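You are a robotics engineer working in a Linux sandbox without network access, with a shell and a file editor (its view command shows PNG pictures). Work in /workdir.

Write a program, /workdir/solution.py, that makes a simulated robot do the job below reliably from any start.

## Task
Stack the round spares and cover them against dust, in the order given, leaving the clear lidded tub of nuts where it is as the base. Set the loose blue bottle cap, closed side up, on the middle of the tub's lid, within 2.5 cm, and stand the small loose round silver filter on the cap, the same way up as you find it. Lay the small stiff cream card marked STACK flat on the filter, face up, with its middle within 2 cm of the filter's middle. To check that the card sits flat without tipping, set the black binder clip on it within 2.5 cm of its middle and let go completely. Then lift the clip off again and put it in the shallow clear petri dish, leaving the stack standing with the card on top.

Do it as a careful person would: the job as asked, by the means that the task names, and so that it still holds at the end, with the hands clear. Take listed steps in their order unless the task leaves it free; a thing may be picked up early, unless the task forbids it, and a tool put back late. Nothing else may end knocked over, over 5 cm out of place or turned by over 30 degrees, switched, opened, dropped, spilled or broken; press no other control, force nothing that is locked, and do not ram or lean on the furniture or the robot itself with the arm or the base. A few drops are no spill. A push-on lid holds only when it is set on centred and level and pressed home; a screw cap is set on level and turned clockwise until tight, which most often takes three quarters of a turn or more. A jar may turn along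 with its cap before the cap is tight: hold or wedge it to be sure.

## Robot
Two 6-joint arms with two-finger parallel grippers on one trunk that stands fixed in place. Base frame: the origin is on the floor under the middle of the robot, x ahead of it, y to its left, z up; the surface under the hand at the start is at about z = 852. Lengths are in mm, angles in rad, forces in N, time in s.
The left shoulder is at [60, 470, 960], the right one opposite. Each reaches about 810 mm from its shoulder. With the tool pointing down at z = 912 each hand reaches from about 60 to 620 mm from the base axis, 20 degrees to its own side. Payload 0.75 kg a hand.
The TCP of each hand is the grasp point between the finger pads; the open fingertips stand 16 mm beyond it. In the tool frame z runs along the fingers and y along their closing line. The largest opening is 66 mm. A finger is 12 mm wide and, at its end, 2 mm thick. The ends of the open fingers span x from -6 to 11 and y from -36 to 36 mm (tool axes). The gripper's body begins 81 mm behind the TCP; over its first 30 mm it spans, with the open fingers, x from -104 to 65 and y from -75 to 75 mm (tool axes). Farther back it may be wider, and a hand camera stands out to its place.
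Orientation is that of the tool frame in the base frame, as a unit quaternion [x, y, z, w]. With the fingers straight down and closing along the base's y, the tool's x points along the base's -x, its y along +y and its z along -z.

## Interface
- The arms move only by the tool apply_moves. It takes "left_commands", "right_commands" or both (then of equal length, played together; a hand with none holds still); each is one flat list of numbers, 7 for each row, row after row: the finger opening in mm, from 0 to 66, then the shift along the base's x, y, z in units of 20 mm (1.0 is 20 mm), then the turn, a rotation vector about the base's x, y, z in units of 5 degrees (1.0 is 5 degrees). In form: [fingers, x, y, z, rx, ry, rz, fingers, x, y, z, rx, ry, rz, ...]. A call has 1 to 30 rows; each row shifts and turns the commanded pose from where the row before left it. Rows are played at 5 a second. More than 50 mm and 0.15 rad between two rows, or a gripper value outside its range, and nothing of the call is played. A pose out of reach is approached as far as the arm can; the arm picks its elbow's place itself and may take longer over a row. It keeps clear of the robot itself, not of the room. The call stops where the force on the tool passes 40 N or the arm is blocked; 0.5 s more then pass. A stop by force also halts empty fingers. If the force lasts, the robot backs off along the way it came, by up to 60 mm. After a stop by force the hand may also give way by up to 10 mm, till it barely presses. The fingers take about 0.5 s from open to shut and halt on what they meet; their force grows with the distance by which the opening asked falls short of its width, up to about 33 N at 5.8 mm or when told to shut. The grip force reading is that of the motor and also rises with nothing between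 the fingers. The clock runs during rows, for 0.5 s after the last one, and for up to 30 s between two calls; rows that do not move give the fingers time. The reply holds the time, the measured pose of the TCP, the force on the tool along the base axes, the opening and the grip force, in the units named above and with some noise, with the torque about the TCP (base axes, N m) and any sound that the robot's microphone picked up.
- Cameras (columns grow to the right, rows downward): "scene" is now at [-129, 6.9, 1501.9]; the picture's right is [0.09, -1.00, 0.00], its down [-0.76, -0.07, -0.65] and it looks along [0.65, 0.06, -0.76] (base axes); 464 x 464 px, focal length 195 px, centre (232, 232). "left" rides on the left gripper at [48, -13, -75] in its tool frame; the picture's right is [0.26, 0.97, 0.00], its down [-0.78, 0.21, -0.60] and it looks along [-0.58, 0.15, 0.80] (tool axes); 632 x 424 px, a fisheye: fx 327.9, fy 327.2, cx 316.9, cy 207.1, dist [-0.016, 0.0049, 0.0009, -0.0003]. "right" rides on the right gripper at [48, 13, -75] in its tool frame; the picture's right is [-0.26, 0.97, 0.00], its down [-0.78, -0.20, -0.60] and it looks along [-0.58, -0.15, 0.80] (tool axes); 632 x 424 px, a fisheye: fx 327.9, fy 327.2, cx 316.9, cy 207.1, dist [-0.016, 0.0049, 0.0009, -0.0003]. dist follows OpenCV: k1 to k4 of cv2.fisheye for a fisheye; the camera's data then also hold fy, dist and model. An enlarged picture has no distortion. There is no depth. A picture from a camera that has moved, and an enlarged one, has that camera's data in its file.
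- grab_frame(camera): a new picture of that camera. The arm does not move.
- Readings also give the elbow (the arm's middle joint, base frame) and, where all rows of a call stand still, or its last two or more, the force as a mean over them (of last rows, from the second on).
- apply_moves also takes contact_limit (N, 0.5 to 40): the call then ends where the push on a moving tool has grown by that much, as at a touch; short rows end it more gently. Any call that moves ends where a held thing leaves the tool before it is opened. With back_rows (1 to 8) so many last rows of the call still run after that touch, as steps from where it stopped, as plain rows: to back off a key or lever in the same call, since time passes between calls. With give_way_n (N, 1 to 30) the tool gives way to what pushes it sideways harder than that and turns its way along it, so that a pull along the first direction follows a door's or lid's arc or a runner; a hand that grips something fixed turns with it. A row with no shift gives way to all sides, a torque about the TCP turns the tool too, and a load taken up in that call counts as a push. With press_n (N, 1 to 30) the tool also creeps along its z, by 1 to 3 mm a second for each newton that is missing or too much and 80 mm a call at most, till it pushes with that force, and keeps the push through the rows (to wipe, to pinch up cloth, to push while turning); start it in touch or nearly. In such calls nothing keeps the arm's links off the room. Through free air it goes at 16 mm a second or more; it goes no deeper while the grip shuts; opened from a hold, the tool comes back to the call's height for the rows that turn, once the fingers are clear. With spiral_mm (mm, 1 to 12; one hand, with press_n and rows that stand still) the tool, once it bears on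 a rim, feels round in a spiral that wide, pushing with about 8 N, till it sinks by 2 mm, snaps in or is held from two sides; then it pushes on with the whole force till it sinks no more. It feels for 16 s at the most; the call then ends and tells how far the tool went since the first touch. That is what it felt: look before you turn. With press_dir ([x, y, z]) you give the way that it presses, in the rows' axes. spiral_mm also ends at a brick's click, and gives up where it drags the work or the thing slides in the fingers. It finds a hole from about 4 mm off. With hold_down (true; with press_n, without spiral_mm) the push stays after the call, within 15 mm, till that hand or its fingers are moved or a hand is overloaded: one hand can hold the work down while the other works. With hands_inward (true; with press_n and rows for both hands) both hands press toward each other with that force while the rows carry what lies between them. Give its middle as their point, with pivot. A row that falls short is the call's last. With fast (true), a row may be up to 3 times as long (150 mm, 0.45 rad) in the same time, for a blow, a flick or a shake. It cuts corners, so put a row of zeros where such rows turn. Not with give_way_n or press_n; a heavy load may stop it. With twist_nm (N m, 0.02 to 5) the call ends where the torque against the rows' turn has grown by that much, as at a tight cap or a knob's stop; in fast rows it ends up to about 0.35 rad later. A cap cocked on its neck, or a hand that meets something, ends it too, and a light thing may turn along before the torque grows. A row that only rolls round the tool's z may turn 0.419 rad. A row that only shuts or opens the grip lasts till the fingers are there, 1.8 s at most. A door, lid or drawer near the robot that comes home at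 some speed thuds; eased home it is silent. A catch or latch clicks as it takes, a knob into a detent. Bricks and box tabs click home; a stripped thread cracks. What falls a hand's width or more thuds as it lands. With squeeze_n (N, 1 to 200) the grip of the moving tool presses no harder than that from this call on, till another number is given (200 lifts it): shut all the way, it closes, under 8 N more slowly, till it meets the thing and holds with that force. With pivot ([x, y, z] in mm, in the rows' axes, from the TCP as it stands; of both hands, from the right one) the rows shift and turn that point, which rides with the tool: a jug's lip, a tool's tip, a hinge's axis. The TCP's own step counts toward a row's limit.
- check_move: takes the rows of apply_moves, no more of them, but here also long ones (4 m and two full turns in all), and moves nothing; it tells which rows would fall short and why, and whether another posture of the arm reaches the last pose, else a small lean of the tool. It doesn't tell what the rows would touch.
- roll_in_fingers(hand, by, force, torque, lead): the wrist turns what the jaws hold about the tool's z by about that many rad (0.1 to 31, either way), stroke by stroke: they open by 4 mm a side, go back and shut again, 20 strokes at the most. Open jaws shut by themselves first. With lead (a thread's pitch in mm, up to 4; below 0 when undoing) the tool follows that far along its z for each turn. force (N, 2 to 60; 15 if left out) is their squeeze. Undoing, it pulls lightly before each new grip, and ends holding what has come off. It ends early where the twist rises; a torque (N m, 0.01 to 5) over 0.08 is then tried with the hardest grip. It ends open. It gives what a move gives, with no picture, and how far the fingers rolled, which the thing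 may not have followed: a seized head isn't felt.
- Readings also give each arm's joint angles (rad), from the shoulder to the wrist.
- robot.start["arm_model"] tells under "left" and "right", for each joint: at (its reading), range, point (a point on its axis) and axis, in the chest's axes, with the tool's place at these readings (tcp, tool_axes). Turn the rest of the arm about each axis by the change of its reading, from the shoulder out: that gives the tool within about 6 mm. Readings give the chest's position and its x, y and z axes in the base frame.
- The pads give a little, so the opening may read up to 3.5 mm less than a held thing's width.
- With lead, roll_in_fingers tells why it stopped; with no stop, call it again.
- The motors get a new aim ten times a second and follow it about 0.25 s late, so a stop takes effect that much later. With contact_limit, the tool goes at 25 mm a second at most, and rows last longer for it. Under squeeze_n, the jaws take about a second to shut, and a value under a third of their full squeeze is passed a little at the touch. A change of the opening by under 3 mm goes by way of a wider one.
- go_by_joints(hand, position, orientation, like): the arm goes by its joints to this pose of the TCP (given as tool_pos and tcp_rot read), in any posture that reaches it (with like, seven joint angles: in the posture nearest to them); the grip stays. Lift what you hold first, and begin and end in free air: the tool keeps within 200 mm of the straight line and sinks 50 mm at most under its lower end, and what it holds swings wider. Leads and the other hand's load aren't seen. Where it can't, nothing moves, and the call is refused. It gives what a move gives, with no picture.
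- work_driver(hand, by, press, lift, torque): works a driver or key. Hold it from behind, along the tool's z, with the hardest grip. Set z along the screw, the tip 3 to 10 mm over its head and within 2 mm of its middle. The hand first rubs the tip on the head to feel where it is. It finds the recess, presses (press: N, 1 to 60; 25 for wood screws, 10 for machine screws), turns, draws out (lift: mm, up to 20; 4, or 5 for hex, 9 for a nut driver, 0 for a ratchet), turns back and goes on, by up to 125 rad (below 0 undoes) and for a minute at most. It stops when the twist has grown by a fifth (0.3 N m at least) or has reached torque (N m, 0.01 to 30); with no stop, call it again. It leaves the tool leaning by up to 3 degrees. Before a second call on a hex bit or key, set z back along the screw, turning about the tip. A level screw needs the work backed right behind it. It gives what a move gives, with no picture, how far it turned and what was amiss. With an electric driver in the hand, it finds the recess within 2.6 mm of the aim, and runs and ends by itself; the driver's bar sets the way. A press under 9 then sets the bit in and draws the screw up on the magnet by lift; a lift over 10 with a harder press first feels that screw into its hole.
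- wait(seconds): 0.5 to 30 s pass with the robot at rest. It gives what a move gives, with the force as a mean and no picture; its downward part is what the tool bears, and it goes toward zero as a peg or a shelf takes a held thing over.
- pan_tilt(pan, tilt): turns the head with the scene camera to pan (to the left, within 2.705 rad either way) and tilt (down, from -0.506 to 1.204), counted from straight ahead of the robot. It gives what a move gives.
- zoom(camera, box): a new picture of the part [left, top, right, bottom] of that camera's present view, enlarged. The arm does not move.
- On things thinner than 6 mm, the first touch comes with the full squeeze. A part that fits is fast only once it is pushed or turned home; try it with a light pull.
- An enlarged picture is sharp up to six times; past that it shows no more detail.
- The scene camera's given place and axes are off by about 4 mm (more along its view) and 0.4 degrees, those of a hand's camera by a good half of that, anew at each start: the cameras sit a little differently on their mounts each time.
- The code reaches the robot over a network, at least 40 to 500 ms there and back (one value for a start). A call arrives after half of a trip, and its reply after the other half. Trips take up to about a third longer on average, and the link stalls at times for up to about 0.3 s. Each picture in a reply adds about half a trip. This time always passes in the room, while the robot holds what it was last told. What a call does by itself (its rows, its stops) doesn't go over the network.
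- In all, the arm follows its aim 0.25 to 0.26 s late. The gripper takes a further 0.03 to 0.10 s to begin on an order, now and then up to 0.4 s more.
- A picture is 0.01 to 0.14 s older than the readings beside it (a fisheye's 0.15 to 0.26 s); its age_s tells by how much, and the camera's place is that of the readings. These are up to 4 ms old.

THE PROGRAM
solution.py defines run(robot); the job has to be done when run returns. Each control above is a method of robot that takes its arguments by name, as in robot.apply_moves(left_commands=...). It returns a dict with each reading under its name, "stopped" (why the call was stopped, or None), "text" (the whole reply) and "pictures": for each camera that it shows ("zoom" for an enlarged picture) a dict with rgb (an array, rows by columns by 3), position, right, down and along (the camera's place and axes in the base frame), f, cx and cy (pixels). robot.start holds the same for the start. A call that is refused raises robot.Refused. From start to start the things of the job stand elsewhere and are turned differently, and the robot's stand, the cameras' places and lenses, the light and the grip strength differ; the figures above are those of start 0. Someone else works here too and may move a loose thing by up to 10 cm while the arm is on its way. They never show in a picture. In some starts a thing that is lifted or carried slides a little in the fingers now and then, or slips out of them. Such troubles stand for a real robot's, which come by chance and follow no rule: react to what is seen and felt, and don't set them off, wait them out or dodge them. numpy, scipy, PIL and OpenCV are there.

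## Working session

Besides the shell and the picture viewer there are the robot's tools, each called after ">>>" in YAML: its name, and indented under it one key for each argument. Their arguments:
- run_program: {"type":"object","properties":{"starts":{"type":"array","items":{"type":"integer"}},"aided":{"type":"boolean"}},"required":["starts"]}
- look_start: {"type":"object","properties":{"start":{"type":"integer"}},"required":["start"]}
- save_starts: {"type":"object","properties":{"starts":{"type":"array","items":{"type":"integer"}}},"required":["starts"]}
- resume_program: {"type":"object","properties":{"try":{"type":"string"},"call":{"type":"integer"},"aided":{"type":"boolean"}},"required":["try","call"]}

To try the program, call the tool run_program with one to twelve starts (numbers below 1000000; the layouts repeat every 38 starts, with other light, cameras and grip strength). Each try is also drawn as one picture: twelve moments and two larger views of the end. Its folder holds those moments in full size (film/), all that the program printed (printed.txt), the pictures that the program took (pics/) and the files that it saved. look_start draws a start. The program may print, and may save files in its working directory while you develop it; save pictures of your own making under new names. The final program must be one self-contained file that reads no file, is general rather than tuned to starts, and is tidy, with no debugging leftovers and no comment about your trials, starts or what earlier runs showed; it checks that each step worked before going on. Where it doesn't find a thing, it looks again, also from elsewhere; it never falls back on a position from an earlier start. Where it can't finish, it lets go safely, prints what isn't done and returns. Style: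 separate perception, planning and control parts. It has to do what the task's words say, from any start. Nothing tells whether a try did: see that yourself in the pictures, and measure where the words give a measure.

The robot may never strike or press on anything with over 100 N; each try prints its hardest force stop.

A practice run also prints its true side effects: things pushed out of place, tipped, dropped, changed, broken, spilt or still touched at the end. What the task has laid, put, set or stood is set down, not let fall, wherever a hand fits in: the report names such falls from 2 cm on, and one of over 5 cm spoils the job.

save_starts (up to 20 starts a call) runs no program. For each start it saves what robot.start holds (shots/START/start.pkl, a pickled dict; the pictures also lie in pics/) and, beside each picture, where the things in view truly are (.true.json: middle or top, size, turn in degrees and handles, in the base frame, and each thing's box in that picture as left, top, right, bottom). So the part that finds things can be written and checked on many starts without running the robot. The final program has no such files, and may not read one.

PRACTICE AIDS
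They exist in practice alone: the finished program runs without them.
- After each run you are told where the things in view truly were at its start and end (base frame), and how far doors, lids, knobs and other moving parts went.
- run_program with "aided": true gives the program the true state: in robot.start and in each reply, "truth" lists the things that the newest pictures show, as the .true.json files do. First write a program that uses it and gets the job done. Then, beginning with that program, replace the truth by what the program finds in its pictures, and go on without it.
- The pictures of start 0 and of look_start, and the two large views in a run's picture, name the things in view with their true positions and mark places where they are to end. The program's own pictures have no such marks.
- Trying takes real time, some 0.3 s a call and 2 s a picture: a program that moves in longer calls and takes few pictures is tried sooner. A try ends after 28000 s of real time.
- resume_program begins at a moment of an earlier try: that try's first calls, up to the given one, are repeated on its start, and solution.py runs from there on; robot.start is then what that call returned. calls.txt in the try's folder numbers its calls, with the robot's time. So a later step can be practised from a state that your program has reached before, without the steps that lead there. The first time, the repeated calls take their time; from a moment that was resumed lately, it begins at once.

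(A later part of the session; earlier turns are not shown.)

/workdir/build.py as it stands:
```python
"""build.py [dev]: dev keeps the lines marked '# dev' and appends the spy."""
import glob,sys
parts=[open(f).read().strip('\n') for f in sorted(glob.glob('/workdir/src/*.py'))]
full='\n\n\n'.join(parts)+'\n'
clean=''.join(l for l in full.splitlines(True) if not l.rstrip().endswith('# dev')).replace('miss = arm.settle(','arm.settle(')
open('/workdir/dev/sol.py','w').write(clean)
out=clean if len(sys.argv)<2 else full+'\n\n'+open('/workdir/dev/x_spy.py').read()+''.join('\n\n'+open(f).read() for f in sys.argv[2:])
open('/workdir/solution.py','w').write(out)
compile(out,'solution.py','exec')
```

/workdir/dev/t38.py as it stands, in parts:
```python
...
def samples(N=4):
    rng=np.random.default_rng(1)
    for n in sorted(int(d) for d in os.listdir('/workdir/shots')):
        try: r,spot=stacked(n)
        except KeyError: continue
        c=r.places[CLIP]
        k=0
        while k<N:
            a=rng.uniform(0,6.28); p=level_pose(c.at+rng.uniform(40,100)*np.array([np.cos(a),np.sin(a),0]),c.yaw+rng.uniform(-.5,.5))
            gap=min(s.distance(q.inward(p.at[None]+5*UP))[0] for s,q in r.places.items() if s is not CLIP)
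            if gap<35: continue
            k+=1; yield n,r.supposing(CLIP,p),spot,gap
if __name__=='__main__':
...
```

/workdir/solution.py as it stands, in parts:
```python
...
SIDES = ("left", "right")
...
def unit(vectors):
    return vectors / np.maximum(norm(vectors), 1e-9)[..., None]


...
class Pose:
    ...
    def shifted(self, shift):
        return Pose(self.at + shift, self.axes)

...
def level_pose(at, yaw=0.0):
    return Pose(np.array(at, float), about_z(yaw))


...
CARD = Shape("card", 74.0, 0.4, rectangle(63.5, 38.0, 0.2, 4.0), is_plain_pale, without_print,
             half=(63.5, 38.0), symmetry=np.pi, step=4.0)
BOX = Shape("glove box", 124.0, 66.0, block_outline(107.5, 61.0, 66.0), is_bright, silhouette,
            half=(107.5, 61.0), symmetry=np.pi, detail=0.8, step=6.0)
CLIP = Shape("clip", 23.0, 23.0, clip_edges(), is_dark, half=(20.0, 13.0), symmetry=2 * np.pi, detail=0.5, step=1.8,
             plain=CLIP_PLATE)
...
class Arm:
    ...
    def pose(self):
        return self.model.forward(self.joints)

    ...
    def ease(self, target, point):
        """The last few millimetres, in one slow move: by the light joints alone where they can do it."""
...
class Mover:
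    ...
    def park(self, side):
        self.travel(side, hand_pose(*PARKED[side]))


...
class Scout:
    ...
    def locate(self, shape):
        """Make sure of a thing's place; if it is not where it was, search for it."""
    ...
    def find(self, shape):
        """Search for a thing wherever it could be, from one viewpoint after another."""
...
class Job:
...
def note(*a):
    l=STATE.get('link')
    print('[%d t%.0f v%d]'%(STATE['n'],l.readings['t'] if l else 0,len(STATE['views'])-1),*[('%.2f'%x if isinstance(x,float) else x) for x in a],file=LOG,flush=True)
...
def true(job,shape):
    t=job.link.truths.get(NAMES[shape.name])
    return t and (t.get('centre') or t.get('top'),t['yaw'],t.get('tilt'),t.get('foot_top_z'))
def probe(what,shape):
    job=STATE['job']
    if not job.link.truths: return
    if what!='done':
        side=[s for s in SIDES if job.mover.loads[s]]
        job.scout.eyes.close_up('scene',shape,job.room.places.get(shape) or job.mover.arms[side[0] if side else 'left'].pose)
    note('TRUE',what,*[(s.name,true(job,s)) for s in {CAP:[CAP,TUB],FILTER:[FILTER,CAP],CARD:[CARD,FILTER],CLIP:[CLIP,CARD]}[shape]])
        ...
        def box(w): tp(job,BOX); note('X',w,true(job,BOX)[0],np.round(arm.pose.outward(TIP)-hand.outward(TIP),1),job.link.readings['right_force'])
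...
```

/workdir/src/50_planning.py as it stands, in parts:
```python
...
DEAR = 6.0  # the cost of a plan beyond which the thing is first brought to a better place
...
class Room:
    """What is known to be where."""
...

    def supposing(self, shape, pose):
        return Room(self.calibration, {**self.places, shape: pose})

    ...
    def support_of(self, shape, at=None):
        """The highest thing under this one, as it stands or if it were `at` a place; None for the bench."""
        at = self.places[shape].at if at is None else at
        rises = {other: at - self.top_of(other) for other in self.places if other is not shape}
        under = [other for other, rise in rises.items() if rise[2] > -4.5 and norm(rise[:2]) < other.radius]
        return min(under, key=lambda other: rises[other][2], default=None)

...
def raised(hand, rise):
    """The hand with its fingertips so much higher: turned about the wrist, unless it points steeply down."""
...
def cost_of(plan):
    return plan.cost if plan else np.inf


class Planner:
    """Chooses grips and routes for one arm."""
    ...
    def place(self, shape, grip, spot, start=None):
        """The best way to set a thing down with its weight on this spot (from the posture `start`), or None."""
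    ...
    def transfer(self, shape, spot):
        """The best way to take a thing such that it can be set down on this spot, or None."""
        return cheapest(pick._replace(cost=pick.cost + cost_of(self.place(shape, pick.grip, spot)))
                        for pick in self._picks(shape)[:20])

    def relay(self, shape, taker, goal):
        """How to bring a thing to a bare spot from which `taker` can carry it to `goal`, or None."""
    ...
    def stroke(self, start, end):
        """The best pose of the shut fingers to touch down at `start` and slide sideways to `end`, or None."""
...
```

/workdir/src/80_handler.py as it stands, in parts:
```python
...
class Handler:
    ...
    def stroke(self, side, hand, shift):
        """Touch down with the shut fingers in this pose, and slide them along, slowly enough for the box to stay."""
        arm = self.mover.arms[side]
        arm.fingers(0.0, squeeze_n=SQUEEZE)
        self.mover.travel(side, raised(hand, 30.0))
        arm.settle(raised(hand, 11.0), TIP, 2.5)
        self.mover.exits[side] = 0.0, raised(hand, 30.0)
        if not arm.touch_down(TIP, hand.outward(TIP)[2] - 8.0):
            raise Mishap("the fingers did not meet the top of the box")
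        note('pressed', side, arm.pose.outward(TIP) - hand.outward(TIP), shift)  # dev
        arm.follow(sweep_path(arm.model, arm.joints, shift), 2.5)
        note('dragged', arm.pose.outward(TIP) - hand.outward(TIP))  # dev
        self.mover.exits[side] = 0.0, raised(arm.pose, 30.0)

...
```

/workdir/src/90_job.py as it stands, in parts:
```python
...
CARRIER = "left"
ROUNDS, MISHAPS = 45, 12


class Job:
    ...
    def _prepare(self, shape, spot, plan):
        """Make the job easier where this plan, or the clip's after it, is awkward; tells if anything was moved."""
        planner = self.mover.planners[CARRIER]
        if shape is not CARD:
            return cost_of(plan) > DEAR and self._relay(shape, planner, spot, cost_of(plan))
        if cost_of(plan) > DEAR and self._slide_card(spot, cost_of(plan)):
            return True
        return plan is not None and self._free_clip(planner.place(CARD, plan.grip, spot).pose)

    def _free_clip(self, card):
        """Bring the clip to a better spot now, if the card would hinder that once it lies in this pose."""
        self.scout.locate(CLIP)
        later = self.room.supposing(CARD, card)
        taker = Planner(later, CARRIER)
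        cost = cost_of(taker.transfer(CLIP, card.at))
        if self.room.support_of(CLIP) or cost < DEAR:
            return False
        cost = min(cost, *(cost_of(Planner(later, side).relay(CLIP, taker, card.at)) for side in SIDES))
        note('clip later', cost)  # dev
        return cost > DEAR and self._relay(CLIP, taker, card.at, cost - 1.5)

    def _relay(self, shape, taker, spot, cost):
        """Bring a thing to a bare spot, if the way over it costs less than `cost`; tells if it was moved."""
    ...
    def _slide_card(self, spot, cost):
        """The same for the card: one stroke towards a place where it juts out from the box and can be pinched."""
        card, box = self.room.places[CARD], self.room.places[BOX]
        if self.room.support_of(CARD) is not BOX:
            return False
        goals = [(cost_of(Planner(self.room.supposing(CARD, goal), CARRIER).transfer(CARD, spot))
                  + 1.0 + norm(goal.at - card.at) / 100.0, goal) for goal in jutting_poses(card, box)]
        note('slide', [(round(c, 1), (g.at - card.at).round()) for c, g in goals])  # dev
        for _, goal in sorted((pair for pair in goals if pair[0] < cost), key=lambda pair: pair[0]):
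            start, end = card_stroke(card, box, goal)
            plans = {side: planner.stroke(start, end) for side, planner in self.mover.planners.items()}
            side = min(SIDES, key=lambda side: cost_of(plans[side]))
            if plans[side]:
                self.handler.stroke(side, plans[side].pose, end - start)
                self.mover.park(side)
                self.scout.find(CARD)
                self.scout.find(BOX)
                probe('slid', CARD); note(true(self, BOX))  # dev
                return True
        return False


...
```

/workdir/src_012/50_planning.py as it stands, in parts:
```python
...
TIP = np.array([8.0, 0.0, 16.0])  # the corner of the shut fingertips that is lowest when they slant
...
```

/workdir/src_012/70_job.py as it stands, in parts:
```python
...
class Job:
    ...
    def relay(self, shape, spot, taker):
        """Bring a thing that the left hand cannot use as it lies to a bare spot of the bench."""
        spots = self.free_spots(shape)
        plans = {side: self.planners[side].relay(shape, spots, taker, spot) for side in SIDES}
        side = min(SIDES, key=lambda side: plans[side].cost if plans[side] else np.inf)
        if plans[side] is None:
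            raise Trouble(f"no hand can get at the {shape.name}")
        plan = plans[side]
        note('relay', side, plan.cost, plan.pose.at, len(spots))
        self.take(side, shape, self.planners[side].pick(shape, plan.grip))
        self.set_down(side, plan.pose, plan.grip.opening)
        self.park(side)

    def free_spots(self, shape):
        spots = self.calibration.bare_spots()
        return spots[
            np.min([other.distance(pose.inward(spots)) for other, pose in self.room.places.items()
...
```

```bash
cd /workdir && python3 - <<'E'
p='src/80_handler.py'; s=open(p).read()
s=s.replace('''        note('pressed\'''','''        arm.ease(raised(arm.pose, 1.0), TIP)
        note('pressed\'''')
s=s.replace("and slide them along, slowly enough for the box to stay.","ease the pressure, and slide them along.").replace("in this pose, ease","in this pose, ease")
open(p,'w').write(s)
p='src/90_job.py'; s=open(p).read()
s=s.replace('''        return plan is not None and self._free_clip(planner.place(CARD, plan.grip, spot).pose)

    def _free_clip(self, card):
        """Bring the clip to a better spot now, if the card would hinder that once it lies in this pose."""
        self.scout.locate(CLIP)
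        later = self.room.supposing(CARD, card)
        taker = Planner(later, CARRIER)
        cost = cost_of(taker.transfer(CLIP, card.at))
        if self.room.support_of(CLIP) or cost < DEAR:
            return False
        cost = min(cost, *(cost_of(Planner(later, side).relay(CLIP, taker, card.at)) for side in SIDES))
        note('clip later', cost)  # dev
        return cost > DEAR and self._relay(CLIP, taker, card.at, cost - 1.5)
''','''        return plan is not None and self._free_clip(spot, {CARD: planner.place(CARD, plan.grip, spot).pose})

    def _free_clip(self, spot, changes):
        """Bring the clip to a better place now, if it would be hemmed in after these changes to the room."""
        self.scout.locate(CLIP)
        later = self.room.supposing(changes)
        taker = Planner(later, CARRIER)
        cost = cost_of(taker.transfer(CLIP, spot))
        if self.room.support_of(CLIP) or cost < DEAR:
            return False
        cost = min(cost, *(cost_of(Planner(later, side).relay(CLIP, taker, spot)) for side in SIDES))
        note('clip later', cost)  # dev
        return cost > DEAR and self._relay(CLIP, taker, spot, cost - 1.5)
''')
s=s.replace("self.room.supposing(CARD, goal)","self.room.supposing({CARD: goal})")
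s=s.replace('''            if plans[side]:
                self.handler.stroke(side, plans[side].pose, end - start)
                self.mover.park(side)
                self.scout.find(CARD)
                self.scout.find(BOX)
                probe('slid', CARD); note(true(self, BOX))  # dev
                return True
        return False
''','''            if plans[side] is None:
                continue
            if not self._free_clip(spot, {CARD: level_pose(spot), BOX: box.shifted(DRAG * unit(end - start))}):
                self.handler.stroke(side, plans[side].pose, end - start)
                self.mover.park(side)
                self.scout.find(CARD)
                self.scout.find(BOX)
                probe('slid', CARD); note(true(self, BOX))  # dev
            return True
        return False
''')
s=s.replace('''ROUNDS, MISHAPS = 45, 12
''','''ROUNDS, MISHAPS = 45, 12
DRAG = 15.0  # how far strokes on the box may take it along
''')
open(p,'w').write(s)
p='src/50_planning.py'; s=open(p).read()
s=s.replace('''    def supposing(self, shape, pose):
        return Room(self.calibration, {**self.places, shape: pose})''','''    def supposing(self, changes):
        return Room(self.calibration, {**self.places, **changes})''')
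open(p,'w').write(s)
E
sed -i 's/r.supposing(CLIP,p)/r.supposing({CLIP:p})/' dev/t38.py; grep -n "supposing" src/*; python3 build.py dev; grep -n '"""Touch down' solution.py
```

```text
src/50_planning.py:25:    def supposing(self, changes):
src/90_job.py:138:        later = self.room.supposing(changes)
src/90_job.py:163:        goals = [(cost_of(Planner(self.room.supposing({CARD: goal}), CARRIER).transfer(CARD, spot))
1903:        """Touch down with the shut fingers in this pose, ease the pressure, and slide them along."""
```

>>> run_program:
  starts: [48,23,26,50,51,52,54,55,56,57,58,59]
  aided: true

```text
start 48: the program ran to its end; ended at 479 s after 241 calls; force stops 0; side effects: none; picture: runs/025_start48/film.png
truly, at the start (base frame, mm): cap middle [550.0, 250.0, 865.0], turned -90.0 degrees; tub lid middle [617.0, 95.0, 973.0], turned -118.0 degrees; spare filter middle [457.0, 140.0, 863.0], turned 115.0 degrees; sample card middle [370.0, -205.0, 918.0], turned -90.0 degrees; binder clip middle [389.0, -108.0, 858.0], turned -60.0 degrees; weighing dish top [274.0, 181.0, 856.0], turned 143.0 degrees; pump button middle [224.0, 747.0, 1042.0], slid to -0.0 (shut 0.0, open 2.0); print button middle [225.0, 842.0, 1042.0], slid to -0.0 (shut 0.0, open 2.0); right lid latch middle [248.0, 685.0, 978.0], turned to 90.0 degrees (shut 0.0, open 90.0); printer flap middle [223.0, 795.0, 985.0], turned to 0.0 degrees (shut 0.0, open 80.0); analyser lid middle [280.0, 932.0, 1181.0], turned to 183.5 degrees (shut 0.0, open 184.0); clip jaw middle [390.0, -108.0, 864.0], turned to -0.0 degrees (shut 0.0, open 35.0); box of nitrile gloves middle [370.0, -270.0, 885.0], turned -90.0 degrees; power button middle [225.0, 813.0,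 914.0], slid to -0.0 (shut 0.0, open 2.0); mains connector middle [504.0, -61.0, 860.0], turned 0.0 degrees; dust cap middle [221.0, 946.0, 916.0], turned -91.0 degrees
truly, at the end (base frame, mm): cap middle [616.0, 96.0, 987.0], turned -121.0 degrees; tub lid middle [615.0, 96.0, 973.0], turned -118.0 degrees; spare filter middle [613.0, 98.0, 1011.0], turned 93.0 degrees; sample card middle [611.0, 98.0, 1023.0], turned -61.0 degrees; binder clip middle [274.0, 174.0, 862.0], turned 9.0 degrees; weighing dish top [272.0, 182.0, 856.0], turned 144.0 degrees; left toolbox latch middle [532.0, -389.0, 991.0], turned to -0.0 degrees (shut 0.0, open 100.0); box of nitrile gloves middle [370.0, -270.0, 885.0], turned -90.0 degrees; right lid latch middle [248.0, 685.0, 978.0], turned to 90.0 degrees (shut 0.0, open 90.0); clip jaw middle [274.0, 175.0, 868.0], turned to -0.0 degrees (shut 0.0, open 35.0); mains adaptor middle [504.0, -436.0, 873.0], turned -90.0 degrees; petri dish middle [272.0, 182.0, 859.0], turned 144.0 degrees; toolbox lid middle [629.0, -510.0, 1020.0], turned to -0.0 degrees (shut 0.0, open 105.0); right toolbox latch middle [542.0, -629.0, 991.0], turned to -0.0 degrees (shut 0.0, open 100.0); toolbox handle middle [648.0, -509.0, 1033.0], turned to -0.0 degrees (shut 0.0, open 95.0); result slip middle [497.0, -290.0, 852.0], its own corners [[472.0, -210.0, 852.0], [472.0, -370.0, 852.0], [522.0, -370.0, 853.0], [522.0, -210.0, 852.0]], 100% lying open
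truly, parts that move: pump button slides from 0 (shut) to 2 (open) mm: -0 at the start, -0 to -0 on the way, -0 at the end; print button slides from 0 (shut) to 2 (open) mm: -0 at the start, -0 to -0 on the way, -0 at the end; right lid latch turns from 0 (shut) to 90 (open) degrees: 90 at the start, 90 to 90 on the way, 90 at the end; printer flap turns from 0 (shut) to 80 (open) degrees: 0 at the start, 0 to 0 on the way, 0 at the end; analyser lid turns from 0 (shut) to 184 (open) degrees: 183.5 at the start, 183.5 to 183.5 on the way, 183.5 at the end; clip jaw turns from 0 (shut) to 35 (open) degrees: -0 at the start, -0 to -0 on the way, -0 at the end; power button slides from 0 (shut) to 2 (open) mm: -0 at the start, -0 to -0 on the way, -0 at the end; left toolbox latch turns from 0 (shut) to 100 (open) degrees: -0 at the start, -0 to -0 on the way, -0 at the end
The stack stands with the card on top, and the clip is in the dish.

start 23: the program ran to its end; ended at 409 s after 189 calls; force stops 0; side effects: none; picture: runs/025_start23/film.png
truly, at the start (base frame, mm): cap middle [550.0, 250.0, 865.0], turned -90.0 degrees; tub lid middle [538.0, 97.0, 973.0], turned 106.0 degrees; spare filter middle [375.0, 244.0, 863.0], turned 5.0 degrees; sample card middle [370.0, -205.0, 918.0], turned -90.0 degrees; binder clip middle [366.0, -120.0, 858.0], turned 60.0 degrees; weighing dish top [332.0, 28.0, 856.0], turned 117.0 degrees; clip jaw middle [365.0, -120.0, 864.0], turned to -0.0 degrees (shut 0.0, open 35.0); petri dish middle [332.0, 28.0, 859.0], turned 117.0 degrees; box of nitrile gloves middle [370.0, -270.0, 885.0], turned -90.0 degrees; tub of tube nuts middle [538.0, 97.0, 911.0], turned 106.0 degrees; tube nut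 middle [519.0, 97.0, 862.0], turned 129.0 degrees; tube nut middle [533.0, 115.0, 862.0], turned 106.0 degrees; mains connector middle [504.0, -61.0, 860.0], turned 0.0 degrees; tube nut middle [532.0, 79.0, 862.0], turned 152.0 degrees; tube nut middle [553.0, 85.0, 862.0], turned 175.0 degrees; result slip middle [497.0, -290.0, 852.0], its own corners [[472.0, -210.0, 852.0], [472.0, -370.0, 852.0], [522.0, -370.0, 853.0], [522.0, -210.0, 852.0]], 100% lying open
truly, at the end (base frame, mm): cap middle [538.0, 95.0, 987.0], turned -83.0 degrees; tub lid middle [537.0, 98.0, 973.0], turned 106.0 degrees; spare filter middle [535.0, 95.0, 1011.0], turned -23.0 degrees; sample card middle [533.0, 95.0, 1023.0], turned -67.0 degrees; binder clip middle [338.0, 23.0, 862.0], turned 59.0 degrees; weighing dish top [332.0, 28.0, 856.0], turned 117.0 degrees; left toolbox latch middle [532.0, -389.0, 991.0], turned to -0.0 degrees (shut 0.0, open 100.0); box of nitrile gloves middle [370.0, -270.0, 885.0], turned -90.0 degrees; mains adaptor middle [504.0, -436.0, 873.0], turned -90.0 degrees; toolbox lid middle [629.0, -510.0, 1020.0], turned to -0.0 degrees (shut 0.0, open 105.0); right toolbox latch middle [542.0, -629.0, 991.0], turned to -0.0 degrees (shut 0.0, open 100.0); tube cap middle [588.0, 518.0, 953.0], turned -90.0 degrees; toolbox handle middle [648.0, -509.0, 1033.0], turned to -0.0 degrees (shut 0.0, open 95.0); result slip middle [497.0, -290.0, 852.0], its own corners [[472.0, -210.0, 852.0], [472.0, -370.0, 852.0], [522.0, -370.0, 853.0], [522.0, -210.0, 852.0]], 100% lying open
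truly, parts that move: clip jaw turns from 0 (shut) to 35 (open) degrees: -0 at the start, -0 to -0 on the way, -0 at the end; right lid latch turns from 0 (shut) to 90 (open) degrees: 90 at the start, 90 to 90 on the way, 90 at the end; left toolbox latch turns from 0 (shut) to 100 (open) degrees: -0 at the start, -0 to -0 on the way, -0 at the end; toolbox lid turns from 0 (shut) to 105 (open) degrees: -0 at the start, -0 to -0 on the way, -0 at the end; right toolbox latch turns from 0 (shut) to 100 (open) degrees: -0 at the start, -0 to -0 on the way, -0 at the end; toolbox handle turns from 0 (shut) to 95 (open) degrees: -0 at the start, -0 to -0 on the way, -0 at the end; tool drawer slides from 0 (shut) to 360 (open) mm: 0 at the start, 0 to 0 on the way, 0 at the end
The stack stands with the card on top, and the clip is in the dish.

start 26: the program ran to its end; ended at 442 s after 192 calls; force stops 0; side effects: none; picture: runs/025_start26/film.png
truly, at the start (base frame, mm): cap middle [600.0, 250.0, 865.0], turned -90.0 degrees; tub lid middle [667.0, 120.0, 973.0], turned 95.0 degrees; spare filter middle [445.0, 288.0, 863.0], turned 107.0 degrees; sample card middle [420.0, -205.0, 918.0], turned -90.0 degrees; binder clip middle [490.0, -99.0, 858.0], turned -108.0 degrees; weighing dish top [411.0, 152.0, 856.0], turned -149.0 degrees; pump button middle [274.0, 747.0, 1042.0], slid to -0.0 (shut 0.0, open 2.0); right lid latch middle [298.0, 685.0, 978.0], turned to 90.0 degrees (shut 0.0, open 90.0); read key middle [293.0, 805.0, 1128.0], slid to -0.0 (shut 0.0, open 2.0); span key middle [293.0, 842.0, 1128.0], slid to -0.0 (shut 0.0, open 2.0); printer flap middle [272.0, 795.0, 985.0], turned to -0.0 degrees (shut 0.0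, open 80.0); print button middle [275.0, 843.0, 1042.0], slid to -0.0 (shut 0.0, open 2.0); zero key middle [294.0, 879.0, 1128.0], slid to -0.0 (shut 0.0, open 2.0); power button middle [275.0, 813.0, 914.0], slid to -0.0 (shut 0.0, open 2.0); ignite key middle [295.0, 917.0, 1128.0], slid to -0.0 (shut 0.0, open 2.0); analyser lid middle [330.0, 932.0, 1181.0], turned to 183.5 degrees (shut 0.0, open 184.0)
truly, at the end (base frame, mm): cap middle [657.0, 126.0, 987.0], turned -75.0 degrees; tub lid middle [664.0, 122.0, 973.0], turned 95.0 degrees; spare filter middle [654.0, 126.0, 1011.0], turned 79.0 degrees; sample card middle [654.0, 128.0, 1023.0], turned -60.0 degrees; binder clip middle [405.0, 153.0, 862.0], turned -107.0 degrees; weighing dish top [411.0, 150.0, 856.0], turned -149.0 degrees; box of nitrile gloves middle [420.0, -270.0, 885.0], turned -90.0 degrees; left toolbox latch middle [582.0, -389.0, 991.0], turned to -0.0 degrees (shut 0.0, open 100.0); clip jaw middle [406.0, 153.0, 868.0], turned to -0.0 degrees (shut 0.0, open 35.0); petri dish middle [411.0, 150.0, 859.0], turned -149.0 degrees
truly, parts that move: pump button slides from 0 (shut) to 2 (open) mm: -0 at the start, -0 to -0 on the way, -0 at the end; right lid latch turns from 0 (shut) to 90 (open) degrees: 90 at the start, 90 to 90 on the way, 90 at the end; read key slides from 0 (shut) to 2 (open) mm: -0 at the start, -0 to -0 on the way, -0 at the end; span key slides from 0 (shut) to 2 (open) mm: -0 at the start, -0 to -0 on the way, -0 at the end; printer flap turns from 0 (shut) to 80 (open) degrees: -0 at the start, -0 to -0 on the way, -0 at the end; print button slides from 0 (shut) to 2 (open) mm: -0 at the start, -0 to -0 on the way, -0 at the end; zero key slides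 from 0 (shut) to 2 (open) mm: -0 at the start, -0 to -0 on the way, -0 at the end; power button slides from 0 (shut) to 2 (open) mm: -0 at the start, -0 to -0 on the way, -0 at the end
The stack stands with the card on top, and the clip is in the dish.

start 50: the program ran to its end; ended at 477 s after 229 calls; force stops 0; side effects: none; picture: runs/025_start50/film.png
truly, at the start (base frame, mm): cap middle [550.0, 200.0, 865.0], turned -90.0 degrees; tub lid middle [547.0, 85.0, 973.0], turned 174.0 degrees; spare filter middle [312.0, 156.0, 863.0], turned 47.0 degrees; sample card middle [370.0, -255.0, 918.0], turned -90.0 degrees; binder clip middle [460.0, -121.0, 858.0], turned 163.0 degrees; weighing dish top [352.0, -9.0, 856.0], turned 51.0 degrees; petri dish middle [352.0, -9.0, 859.0], turned 51.0 degrees; box of nitrile gloves middle [370.0, -320.0, 885.0], turned -90.0 degrees; clip jaw middle [459.0, -122.0, 864.0], turned to -0.0 degrees (shut 0.0, open 35.0); tub of tube nuts middle [547.0, 85.0, 911.0], turned 174.0 degrees; mains connector middle [504.0, -111.0, 860.0], turned 0.0 degrees; tube nut middle [528.0, 87.0, 862.0], turned 174.0 degrees; tube nut middle [539.0, 68.0, 862.0], turned -163.0 degrees; tube nut middle [543.0, 103.0, 862.0], turned -94.0 degrees; result slip middle [497.0, -340.0, 852.0], its own corners [[472.0, -260.0, 852.0], [472.0, -420.0, 852.0], [522.0, -420.0, 853.0], [522.0, -260.0, 852.0]], 100% lying open; tool drawer middle [393.0, 170.0, 719.0], slid to 0.0 (shut 0.0, open 360.0)
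truly, at the end (base frame, mm): cap middle [540.0, 87.0, 987.0], turned -79.0 degrees; tub lid middle [538.0, 92.0, 973.0], turned 173.0 degrees; spare filter middle [538.0, 87.0, 1011.0], turned 30.0 degrees; sample card middle [538.0, 89.0, 1023.0], turned -52.0 degrees; binder clip middle [351.0, -12.0, 862.0], turned -1.0 degrees; weighing dish top [352.0, -8.0, 856.0], turned 51.0 degrees; left toolbox latch middle [532.0, -439.0, 991.0], turned to -0.0 degrees (shut 0.0, open 100.0); box of nitrile gloves middle [370.0, -320.0, 885.0], turned -90.0 degrees; right lid latch middle [248.0, 635.0, 978.0], turned to 90.0 degrees (shut 0.0, open 90.0); tube cap middle [588.0, 468.0, 953.0], turned -90.0 degrees; result slip middle [497.0, -340.0, 852.0], its own corners [[472.0, -260.0, 852.0], [472.0, -420.0, 852.0], [522.0, -420.0, 853.0], [522.0, -260.0, 852.0]], 100% lying open; mains adaptor middle [504.0, -486.0, 873.0], turned -90.0 degrees; tube cap middle [588.0, 510.0, 953.0], turned -90.0 degrees; toolbox lid middle [629.0, -560.0, 1020.0], turned to -0.0 degrees (shut 0.0, open 105.0); pen middle [537.0, -350.0, 857.0], turned -90.0 degrees; printer roll middle [512.0, 500.0, 864.0], turned -90.0 degrees
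truly, parts that move: clip jaw turns from 0 (shut) to 35 (open) degrees: -0 at the start, -0 to -0 on the way, -0 at the end; tool drawer slides from 0 (shut) to 360 (open) mm: 0 at the start, 0 to 0 on the way, 0 at the end; right lid latch turns from 0 (shut) to 90 (open) degrees: 90 at the start, 90 to 90 on the way, 90 at the end; left toolbox latch turns from 0 (shut) to 100 (open) degrees: -0 at the start, -0 to -0 on the way, -0 at the end; toolbox lid turns from 0 (shut) to 105 (open) degrees: -0 at the start, -0 to -0 on the way, -0 at the end; printer flap turns from 0 (shut) to 80 (open) degrees: 0 at the start, 0 to 0 on the way, 0 at the end
The stack stands with the card on top, and the clip is in the dish.

start 51: the program ran to its end; ended at 405 s after 224 calls; force stops 0; side effects: none; picture: runs/025_start51/film.png
truly, at the start (base frame, mm): cap middle [550.0, 250.0, 865.0], turned -90.0 degrees; tub lid middle [622.0, 99.0, 973.0], turned -3.0 degrees; spare filter middle [453.0, 388.0, 863.0], turned 23.0 degrees; sample card middle [370.0, -205.0, 918.0], turned -90.0 degrees; binder clip middle [420.0, -95.0, 858.0], turned 139.0 degrees; weighing dish top [412.0, -5.0, 856.0], turned 104.0 degrees; clip jaw middle [419.0, -96.0, 864.0], turned to -0.0 degrees (shut 0.0, open 35.0); petri dish middle [412.0, -5.0, 859.0], turned 104.0 degrees; box of nitrile gloves middle [370.0, -270.0, 885.0], turned -90.0 degrees; mains connector middle [504.0, -61.0, 860.0], turned 0.0 degrees; tub of tube nuts middle [622.0, 99.0, 911.0], turned -3.0 degrees; tube nut middle [606.0, 88.0, 862.0], turned 66.0 degrees; result slip middle [497.0, -290.0, 852.0], its own corners [[472.0, -210.0, 852.0], [472.0, -370.0, 852.0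], [522.0, -370.0, 853.0], [522.0, -210.0, 852.0]], 100% lying open; tool drawer middle [393.0, 220.0, 719.0], slid to 0.0 (shut 0.0, open 360.0); tube nut middle [627.0, 81.0, 862.0], turned 89.0 degrees; tube nut middle [641.0, 98.0, 862.0], turned -3.0 degrees
truly, at the end (base frame, mm): cap middle [618.0, 100.0, 987.0], turned -119.0 degrees; tub lid middle [619.0, 100.0, 973.0], turned -3.0 degrees; spare filter middle [618.0, 97.0, 1011.0], turned -28.0 degrees; sample card middle [614.0, 97.0, 1023.0], turned -67.0 degrees; binder clip middle [408.0, -9.0, 862.0], turned 2.0 degrees; weighing dish top [405.0, -5.0, 856.0], turned 104.0 degrees; left toolbox latch middle [532.0, -389.0, 991.0], turned to -0.0 degrees (shut 0.0, open 100.0); box of nitrile gloves middle [370.0, -270.0, 885.0], turned -90.0 degrees; right lid latch middle [248.0, 685.0, 978.0], turned to 90.0 degrees (shut 0.0, open 90.0); mains adaptor middle [504.0, -436.0, 873.0], turned -90.0 degrees; toolbox lid middle [629.0, -510.0, 1020.0], turned to -0.0 degrees (shut 0.0, open 105.0); right toolbox latch middle [542.0, -629.0, 991.0], turned to -0.0 degrees (shut 0.0, open 100.0); tube cap middle [588.0, 518.0, 953.0], turned -90.0 degrees; toolbox handle middle [648.0, -509.0, 1033.0], turned to -0.0 degrees (shut 0.0, open 95.0); result slip middle [497.0, -290.0, 852.0], its own corners [[472.0, -210.0, 852.0], [472.0, -370.0, 852.0], [522.0, -370.0, 853.0], [522.0, -210.0, 852.0]], 100% lying open; pen middle [537.0, -300.0, 857.0], turned -90.0 degrees
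truly, parts that move: clip jaw turns from 0 (shut) to 35 (open) degrees: -0 at the start, -0 to -0 on the way, -0 at the end; tool drawer slides from 0 (shut) to 360 (open) mm: 0 at the start, 0 to 0 on the way, 0 at the end; right lid latch turns from 0 (shut) to 90 (open) degrees: 90 at the start, 90 to 90 on the way, 90 at the end; left toolbox latch turns from 0 (shut) to 100 (open) degrees: -0 at the start, -0 to -0 on the way, -0 at the end; toolbox lid turns from 0 (shut) to 105 (open) degrees: -0 at the start, -0 to -0 on the way, -0 at the end; right toolbox latch turns from 0 (shut) to 100 (open) degrees: -0 at the start, -0 to -0 on the way, -0 at the end; toolbox handle turns from 0 (shut) to 95 (open) degrees: -0 at the start, -0 to -0 on the way, -0 at the end
The stack stands with the card on top, and the clip is in the dish.

start 52: the program ran to its end; ended at 248 s after 160 calls; force stops 0; side effects: new filter tipped; picture: runs/025_start52/film.png
truly, at the start (base frame, mm): cap middle [550.0, 250.0, 865.0], turned -90.0 degrees; tub lid middle [587.0, 134.0, 973.0], turned 146.0 degrees; spare filter middle [316.0, 267.0, 863.0], turned 42.0 degrees; sample card middle [370.0, -205.0, 918.0], turned -90.0 degrees; binder clip middle [447.0, -56.0, 858.0], turned 148.0 degrees; weighing dish top [339.0, 142.0, 856.0], turned -10.0 degrees; petri dish middle [339.0, 142.0, 859.0], turned -10.0 degrees; clip jaw middle [447.0, -57.0, 864.0], turned to -0.0 degrees (shut 0.0, open 35.0); box of nitrile gloves middle [370.0, -270.0, 885.0], turned -90.0 degrees; mains connector middle [504.0, -61.0, 860.0], turned 0.0 degrees; tub of tube nuts middle [587.0, 134.0, 911.0], turned 146.0 degrees; tube nut middle [571.0,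 144.0, 862.0], turned 146.0 degrees; tube nut middle [572.0, 122.0, 862.0], turned 169.0 degrees; tube nut middle [594.0, 116.0, 862.0], turned -168.0 degrees; tool drawer middle [393.0, 220.0, 719.0], slid to 0.0 (shut 0.0, open 360.0); result slip middle [497.0, -290.0, 852.0], its own corners [[472.0, -210.0, 852.0], [472.0, -370.0, 852.0], [522.0, -370.0, 853.0], [522.0, -210.0, 852.0]], 100% lying open
truly, at the end (base frame, mm): cap middle [587.0, 134.0, 987.0], turned -76.0 degrees; tub lid middle [586.0, 135.0, 973.0], turned 146.0 degrees; spare filter middle [323.0, 156.0, 866.0], turned -25.0 degrees; sample card middle [370.0, -205.0, 918.0], turned -90.0 degrees; binder clip middle [447.0, -56.0, 858.0], turned 148.0 degrees; weighing dish top [349.0, 105.0, 856.0], turned -8.0 degrees; left toolbox latch middle [532.0, -389.0, 991.0], turned to -0.0 degrees (shut 0.0, open 100.0); box of nitrile gloves middle [370.0, -270.0, 885.0], turned -90.0 degrees; right lid latch middle [248.0, 685.0, 978.0], turned to 90.0 degrees (shut 0.0, open 90.0); mains adaptor middle [504.0, -436.0, 873.0], turned -90.0 degrees; toolbox lid middle [629.0, -510.0, 1020.0], turned to -0.0 degrees (shut 0.0, open 105.0); right toolbox latch middle [542.0, -629.0, 991.0], turned to -0.0 degrees (shut 0.0, open 100.0); tube cap middle [588.0, 518.0, 953.0], turned -90.0 degrees; toolbox handle middle [648.0, -509.0, 1033.0], turned to -0.0 degrees (shut 0.0, open 95.0); result slip middle [497.0, -290.0, 852.0], its own corners [[472.0, -210.0, 852.0], [472.0, -370.0, 852.0], [522.0, -370.0, 853.0], [522.0, -210.0, 852.0]], 100% lying open; pen middle [537.0, -300.0, 857.0], turned -90.0 degrees
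truly, parts that move: clip jaw turns from 0 (shut) to 35 (open) degrees: -0 at the start, -0 to -0 on the way, -0 at the end; tool drawer slides from 0 (shut) to 360 (open) mm: 0 at the start, 0 to 0 on the way, 0 at the end; right lid latch turns from 0 (shut) to 90 (open) degrees: 90 at the start, 90 to 90 on the way, 90 at the end; left toolbox latch turns from 0 (shut) to 100 (open) degrees: -0 at the start, -0 to -0 on the way, -0 at the end; toolbox lid turns from 0 (shut) to 105 (open) degrees: -0 at the start, -0 to -0 on the way, -0 at the end; right toolbox latch turns from 0 (shut) to 100 (open) degrees: -0 at the start, -0 to -0 on the way, -0 at the end; toolbox handle turns from 0 (shut) to 95 (open) degrees: -0 at the start, -0 to -0 on the way, -0 at the end
Trouble: the left hand has lost what it held
Trouble: the filter is not where it was
Stopped: the filter cannot be found
Not done: stand the filter on the cap
Not done: lay the card on the filter
Not done: set the clip on the card and let go
Not done: put the clip in the dish
Not done: leave the stack standing with the card on top

start 54: the program ran to its end; ended at 419 s after 221 calls; force stops 0; side effects: none; picture: runs/025_start54/film.png
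truly, at the start (base frame, mm): cap middle [550.0, 250.0, 865.0], turned -90.0 degrees; tub lid middle [628.0, 76.0, 973.0], turned 2.0 degrees; spare filter middle [437.0, 292.0, 863.0], turned -59.0 degrees; sample card middle [370.0, -205.0, 918.0], turned -90.0 degrees; binder clip middle [469.0, -149.0, 858.0], turned -123.0 degrees; weighing dish top [376.0, 71.0, 856.0], turned 89.0 degrees; petri dish middle [376.0, 71.0, 859.0], turned 89.0 degrees; box of nitrile gloves middle [370.0, -270.0, 885.0], turned -90.0 degrees; clip jaw middle [470.0, -149.0, 864.0], turned to -0.0 degrees (shut 0.0, open 35.0); mains connector middle [504.0, -61.0, 860.0], turned 0.0 degrees; result slip middle [497.0, -290.0, 852.0], its own corners [[472.0, -210.0, 852.0], [472.0, -370.0, 852.0], [522.0, -370.0, 853.0], [522.0, -210.0, 852.0]], 100% lying open; tub of tube nuts middle [628.0, 76.0, 911.0], turned 2.0 degrees; tube nut middle [612.0, 87.0, 862.0], turned 48.0 degrees; left toolbox latch middle [532.0, -389.0, 991.0], turned to -0.0 degrees (shut 0.0, open 100.0); tool drawer middle [393.0, 220.0, 719.0], slid to 0.0 (shut 0.0, open 360.0); tube nut middle [613.0, 64.0, 862.0], turned 71.0 degrees
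truly, at the end (base frame, mm): cap middle [616.0, 82.0, 987.0], turned -75.0 degrees; tub lid middle [627.0, 76.0, 973.0], turned 2.0 degrees; spare filter middle [616.0, 81.0, 1011.0], turned -39.0 degrees; sample card middle [614.0, 80.0, 1023.0], turned -62.0 degrees; binder clip middle [384.0, 65.0, 862.0], turned 68.0 degrees; weighing dish top [375.0, 68.0, 856.0], turned 89.0 degrees; left toolbox latch middle [532.0, -389.0, 991.0], turned to -0.0 degrees (shut 0.0, open 100.0); box of nitrile gloves middle [370.0, -270.0, 885.0], turned -90.0 degrees; right lid latch middle [248.0, 685.0, 978.0], turned to 90.0 degrees (shut 0.0, open 90.0); mains adaptor middle [504.0, -436.0, 873.0], turned -90.0 degrees; toolbox lid middle [629.0, -510.0, 1020.0], turned to -0.0 degrees (shut 0.0, open 105.0); tube cap middle [588.0, 518.0, 953.0], turned -90.0 degrees; right toolbox latch middle [542.0, -629.0, 991.0], turned to -0.0 degrees (shut 0.0, open 100.0); toolbox handle middle [648.0, -509.0, 1033.0], turned to -0.0 degrees (shut 0.0, open 95.0); result slip middle [497.0, -290.0, 852.0], its own corners [[472.0, -210.0, 852.0], [472.0, -370.0, 852.0], [522.0, -370.0, 853.0], [522.0, -210.0, 852.0]], 100% lying open; pen middle [537.0, -300.0, 857.0], turned -90.0 degrees
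truly, parts that move: clip jaw turns from 0 (shut) to 35 (open) degrees: -0 at the start, -0 to -0 on the way, -0 at the end; left toolbox latch turns from 0 (shut) to 100 (open) degrees: -0 at the start, -0 to -0 on the way, -0 at the end; tool drawer slides from 0 (shut) to 360 (open) mm: 0 at the start, 0 to 0 on the way, 0 at the end; right lid latch turns from 0 (shut) to 90 (open) degrees: 90 at the start, 90 to 90 on the way, 90 at the end; toolbox lid turns from 0 (shut) to 105 (open) degrees: -0 at the start, -0 to -0 on the way, -0 at the end; right toolbox latch turns from 0 (shut) to 100 (open) degrees: -0 at the start, -0 to -0 on the way, -0 at the end; toolbox handle turns from 0 (shut) to 95 (open) degrees: -0 at the start, -0 to -0 on the way, -0 at the end
The stack stands with the card on top, and the clip is in the dish.

start 55: the program ran to its end; ended at 11 s after 4 calls; force stops 1, the hardest at 40 N; side effects: none; picture: runs/025_start55/film.png
truly, at the start (base frame, mm): cap middle [600.0, 200.0, 865.0], turned -90.0 degrees; tub lid middle [542.0, 68.0, 973.0], turned 81.0 degrees; spare filter middle [342.0, 177.0, 863.0], turned -79.0 degrees; sample card middle [420.0, -255.0, 918.0], turned -90.0 degrees; binder clip middle [423.0, -174.0, 858.0], turned 42.0 degrees; weighing dish top [466.0, -63.0, 856.0], turned -97.0 degrees; read key middle [293.0, 755.0, 1128.0], slid to -0.0 (shut 0.0, open 2.0); span key middle [294.0, 792.0, 1128.0], slid to -0.0 (shut 0.0, open 2.0); pump button middle [274.0, 697.0, 1042.0], slid to -0.0 (shut 0.0, open 2.0); printer flap middle [273.0, 745.0, 985.0], turned to 0.0 degrees (shut 0.0, open 80.0); analyser lid middle [330.0, 882.0, 1181.0], turned to 183.5 degrees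 (shut 0.0, open 184.0); right lid latch middle [298.0, 635.0, 978.0], turned to 90.0 degrees (shut 0.0, open 90.0); clip jaw middle [422.0, -173.0, 864.0], turned to -0.0 degrees (shut 0.0, open 35.0); power button middle [275.0, 763.0, 914.0], slid to -0.0 (shut 0.0, open 2.0); petri dish middle [466.0, -63.0, 859.0], turned -97.0 degrees; box of nitrile gloves middle [420.0, -320.0, 885.0], turned -90.0 degrees
truly, at the end (base frame, mm): cap middle [600.0, 200.0, 865.0], turned -90.0 degrees; tub lid middle [542.0, 68.0, 973.0], turned 81.0 degrees; spare filter middle [342.0, 177.0, 863.0], turned -79.0 degrees; sample card middle [420.0, -255.0, 918.0], turned -90.0 degrees; binder clip middle [423.0, -174.0, 858.0], turned 42.0 degrees; weighing dish top [466.0, -63.0, 856.0], turned -97.0 degrees; right lid latch middle [298.0, 635.0, 978.0], turned to 90.0 degrees (shut 0.0, open 90.0); pump button middle [274.0, 697.0, 1042.0], slid to -0.0 (shut 0.0, open 2.0); box of nitrile gloves middle [420.0, -320.0, 885.0], turned -90.0 degrees; read key middle [293.0, 755.0, 1128.0], slid to -0.0 (shut 0.0, open 2.0); left toolbox latch middle [582.0, -439.0, 991.0], turned to -0.0 degrees (shut 0.0, open 100.0); span key middle [294.0, 792.0, 1128.0], slid to -0.0 (shut 0.0, open 2.0); printer flap middle [273.0, 745.0, 985.0], turned to -0.0 degrees (shut 0.0, open 80.0); clip jaw middle [422.0, -173.0, 864.0], turned to -0.0 degrees (shut 0.0, open 35.0)
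truly, parts that move: read key slides from 0 (shut) to 2 (open) mm: -0 at the start, -0 to -0 on the way, -0 at the end; span key slides from 0 (shut) to 2 (open) mm: -0 at the start, -0 to -0 on the way, -0 at the end; pump button slides from 0 (shut) to 2 (open) mm: -0 at the start, -0 to -0 on the way, -0 at the end; printer flap turns from 0 (shut) to 80 (open) degrees: 0 at the start, 0 to 0 on the way, -0 at the end; analyser lid turns from 0 (shut) to 184 (open) degrees: 183.5 at the start, 183.5 to 183.5 on the way, 183.5 at the end; right lid latch turns from 0 (shut) to 90 (open) degrees: 90 at the start, 90 to 90 on the way, 90 at the end; clip jaw turns from 0 (shut) to 35 (open) degrees: -0 at the start, -0 to -0 on the way, -0 at the end; power button slides from 0 (shut) to 2 (open) mm: -0 at the start, -0 to -0 on the way, -0 at the end
Stopped: the left arm was stopped: stopped in row 5 (left hand): the force on the tool passed its limit at 40 N (the readings are from after the stop); the commanded pose is now the measured one
Not done: set the cap on the tub's lid
Not done: stand the filter on the cap
Not done: lay the card on the filter
Not done: set the clip on the card and let go
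Not done: put the clip in the dish
Not done: leave the stack standing with the card on top

start 56: the program ran to its end; ended at 121 s after 80 calls; force stops 0; side effects: none; picture: runs/025_start56/film.png
truly, at the start (base frame, mm): cap middle [600.0, 200.0, 865.0], turned -90.0 degrees; tub lid middle [555.0, 73.0, 973.0], turned -18.0 degrees; spare filter middle [438.0, 281.0, 863.0], turned -24.0 degrees; sample card middle [420.0, -255.0, 918.0], turned -90.0 degrees; binder clip middle [448.0, -89.0, 858.0], turned -6.0 degrees; weighing dish top [319.0, 39.0, 856.0], turned 36.0 degrees; read key middle [293.0, 755.0, 1128.0], slid to -0.0 (shut 0.0, open 2.0); span key middle [294.0, 792.0, 1128.0], slid to -0.0 (shut 0.0, open 2.0); pump button middle [274.0, 697.0, 1042.0], slid to -0.0 (shut 0.0, open 2.0); print button middle [275.0, 792.0, 1042.0], slid to -0.0 (shut 0.0, open 2.0); ignite key middle [295.0, 867.0, 1128.0], slid to -0.0 (shut 0.0, open 2.0); analyser lid middle [330.0, 882.0, 1181.0], turned to 183.5 degrees (shut 0.0, open 184.0); printer flap middle [273.0, 745.0, 985.0], turned to 0.0 degrees (shut 0.0, open 80.0); right lid latch middle [298.0, 635.0, 978.0], turned to 90.0 degrees (shut 0.0, open 90.0); petri dish middle [319.0, 39.0, 859.0], turned 36.0 degrees; clip jaw middle [448.0, -88.0, 864.0], turned to -0.0 degrees (shut 0.0, open 35.0)
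truly, at the end (base frame, mm): cap middle [600.0, 200.0, 865.0], turned -90.0 degrees; tub lid middle [555.0, 73.0, 973.0], turned -18.0 degrees; spare filter middle [438.0, 281.0, 863.0], turned -24.0 degrees; sample card middle [420.0, -255.0, 918.0], turned -90.0 degrees; binder clip middle [448.0, -89.0, 858.0], turned -6.0 degrees; weighing dish top [319.0, 39.0, 856.0], turned 36.0 degrees; right lid latch middle [298.0, 635.0, 978.0], turned to 90.0 degrees (shut 0.0, open 90.0); box of nitrile gloves middle [420.0, -320.0, 885.0], turned -90.0 degrees; left toolbox latch middle [582.0, -439.0, 991.0], turned to -0.0 degrees (shut 0.0, open 100.0); printer flap middle [273.0, 745.0, 985.0], turned to 0.0 degrees (shut 0.0, open 80.0); tube cap middle [638.0, 468.0, 953.0], turned -90.0 degrees; result slip middle [547.0, -340.0, 852.0], its own corners [[522.0, -260.0, 852.0], [522.0, -420.0, 852.0], [572.0, -420.0, 853.0], [572.0, -260.0, 852.0]], 100% lying open
truly, parts that move: read key slides from 0 (shut) to 2 (open) mm: -0 at the start, -0 to -0 on the way, -0 at the end; span key slides from 0 (shut) to 2 (open) mm: -0 at the start, -0 to -0 on the way, -0 at the end; pump button slides from 0 (shut) to 2 (open) mm: -0 at the start, -0 to -0 on the way, -0 at the end; print button slides from 0 (shut) to 2 (open) mm: -0 at the start, -0 to -0 on the way, -0 at the end; ignite key slides from 0 (shut) to 2 (open) mm: -0 at the start, -0 to -0 on the way, -0 at the end; analyser lid turns from 0 (shut) to 184 (open) degrees: 183.5 at the start, 183.5 to 183.5 on the way, 183.5 at the end; printer flap turns from 0 (shut) to 80 (open) degrees: 0 at the start, 0 to 0 on the way, 0 at the end; right lid latch turns from 0 (shut) to 90 (open) degrees: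 90 at the start, 90 to 90 on the way, 90 at the end
Stopped: the card cannot be found
Not done: set the cap on the tub's lid
Not done: stand the filter on the cap
Not done: lay the card on the filter
Not done: set the clip on the card and let go
Not done: put the clip in the dish
Not done: leave the stack standing with the card on top

start 57: the program ran to its end; ended at 126 s after 77 calls; force stops 0; side effects: none; picture: runs/025_start57/film.png
truly, at the start (base frame, mm): cap middle [600.0, 250.0, 865.0], turned -90.0 degrees; tub lid middle [677.0, 127.0, 973.0], turned -168.0 degrees; spare filter middle [531.0, 305.0, 863.0], turned -85.0 degrees; sample card middle [420.0, -205.0, 918.0], turned -90.0 degrees; binder clip middle [476.0, -68.0, 858.0], turned -23.0 degrees; weighing dish top [447.0, 173.0, 856.0], turned 20.0 degrees; petri dish middle [447.0, 173.0, 859.0], turned 20.0 degrees; box of nitrile gloves middle [420.0, -270.0, 885.0], turned -90.0 degrees; clip jaw middle [476.0, -68.0, 864.0], turned to -0.0 degrees (shut 0.0, open 35.0); mains connector middle [554.0, -61.0, 860.0], turned 0.0 degrees; tool drawer middle [443.0, 220.0, 719.0], slid to 0.0 (shut 0.0, open 360.0); result slip middle [547.0, -290.0, 852.0], its own corners [[522.0, -210.0, 852.0], [522.0, -370.0, 852.0], [572.0, -370.0, 853.0], [572.0, -210.0, 852.0]], 100% lying open; tub of tube nuts middle [677.0, 127.0, 911.0], turned -168.0 degrees; left toolbox latch middle [582.0, -389.0, 991.0], turned to -0.0 degrees (shut 0.0, open 100.0); pen middle [587.0, -300.0, 857.0], turned -90.0 degrees
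truly, at the end (base frame, mm): cap middle [600.0, 250.0, 865.0], turned -90.0 degrees; tub lid middle [677.0, 127.0, 973.0], turned -168.0 degrees; spare filter middle [531.0, 305.0, 863.0], turned -85.0 degrees; sample card middle [420.0, -205.0, 918.0], turned -90.0 degrees; binder clip middle [476.0, -68.0, 858.0], turned -23.0 degrees; weighing dish top [447.0, 173.0, 856.0], turned 20.0 degrees; box of nitrile gloves middle [420.0, -270.0, 885.0], turned -90.0 degrees; left toolbox latch middle [582.0, -389.0, 991.0], turned to -0.0 degrees (shut 0.0, open 100.0); mains adaptor middle [554.0, -436.0, 873.0], turned -90.0 degrees; petri dish middle [447.0, 173.0, 859.0], turned 20.0 degrees
truly, parts that move: clip jaw turns from 0 (shut) to 35 (open) degrees: -0 at the start, -0 to -0 on the way, -0 at the end; tool drawer slides from 0 (shut) to 360 (open) mm: 0 at the start, 0 to 0 on the way, 0 at the end; left toolbox latch turns from 0 (shut) to 100 (open) degrees: -0 at the start, -0 to -0 on the way, -0 at the end; right lid latch turns from 0 (shut) to 90 (open) degrees: 90 at the start, 90 to 90 on the way, 90 at the end; toolbox lid turns from 0 (shut) to 105 (open) degrees: -0 at the start, -0 to -0 on the way, -0 at the end; toolbox handle turns from 0 (shut) to 95 (open) degrees: -0 at the start, -0 to -0 on the way, -0 at the end
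Stopped: the tub cannot be found
Not done: set the cap on the tub's lid
Not done: stand the filter on the cap
Not done: lay the card on the filter
Not done: set the clip on the card and let go
Not done: put the clip in the dish
Not done: leave the stack standing with the card on top

start 58: the simulator could not run this start; take another

start 59: the program ran to its end; ended at 446 s after 217 calls; force stops 0; side effects: none; picture: runs/025_start59/film.png
truly, at the start (base frame, mm): cap middle [600.0, 250.0, 865.0], turned -90.0 degrees; tub lid middle [681.0, 103.0, 973.0], turned 89.0 degrees; spare filter middle [372.0, 292.0, 863.0], turned 91.0 degrees; sample card middle [420.0, -205.0, 918.0], turned -90.0 degrees; binder clip middle [633.0, -256.0, 858.0], turned -153.0 degrees; weighing dish top [347.0, 112.0, 856.0], turned 88.0 degrees; petri dish middle [347.0, 112.0, 859.0], turned 88.0 degrees; box of nitrile gloves middle [420.0, -270.0, 885.0], turned -90.0 degrees; mains connector middle [554.0, -61.0, 860.0], turned 0.0 degrees; tool drawer middle [443.0, 220.0, 719.0], slid to 0.0 (shut 0.0, open 360.0); tub of tube nuts middle [681.0, 103.0, 911.0], turned 89.0 degrees; result slip middle [547.0, -290.0, 852.0], its own corners [[522.0, -210.0, 852.0], [522.0, -370.0, 852.0], [572.0, -370.0, 853.0], [572.0, -210.0, 852.0]], 100% lying open; tube nut middle [670.0, 88.0, 862.0], turned 135.0 degrees; left toolbox latch middle [582.0, -389.0, 991.0], turned to -0.0 degrees (shut 0.0, open 100.0); tube nut middle [681.0, 122.0, 862.0], turned 89.0 degrees
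truly, at the end (base frame, mm): cap middle [671.0, 111.0, 987.0], turned -77.0 degrees; tub lid middle [680.0, 103.0, 973.0], turned 89.0 degrees; spare filter middle [670.0, 112.0, 1011.0], turned 60.0 degrees; sample card middle [668.0, 111.0, 1023.0], turned -60.0 degrees; binder clip middle [346.0, 113.0, 862.0], turned -174.0 degrees; weighing dish top [347.0, 112.0, 856.0], turned 88.0 degrees; box of nitrile gloves middle [420.0, -270.0, 885.0], turned -90.0 degrees; left toolbox latch middle [582.0, -389.0, 991.0], turned to -0.0 degrees (shut 0.0, open 100.0); right lid latch middle [298.0, 685.0, 978.0], turned to 90.0 degrees (shut 0.0, open 90.0); mains adaptor middle [554.0, -436.0, 873.0], turned -90.0 degrees; clip jaw middle [346.0, 113.0, 868.0], turned to -0.0 degrees (shut 0.0, open 35.0)
truly, parts that move: tool drawer slides from 0 (shut) to 360 (open) mm: 0 at the start, 0 to 0 on the way, 0 at the end; left toolbox latch turns from 0 (shut) to 100 (open) degrees: -0 at the start, -0 to -0 on the way, -0 at the end; right lid latch turns from 0 (shut) to 90 (open) degrees: 90 at the start, 90 to 90 on the way, 90 at the end; clip jaw turns from 0 (shut) to 35 (open) degrees: -0 at the start, -0 to -0 on the way, -0 at the end; toolbox lid turns from 0 (shut) to 105 (open) degrees: -0 at the start, -0 to -0 on the way, -0 at the end
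The stack stands with the card on top, and the clip is in the dish.
```

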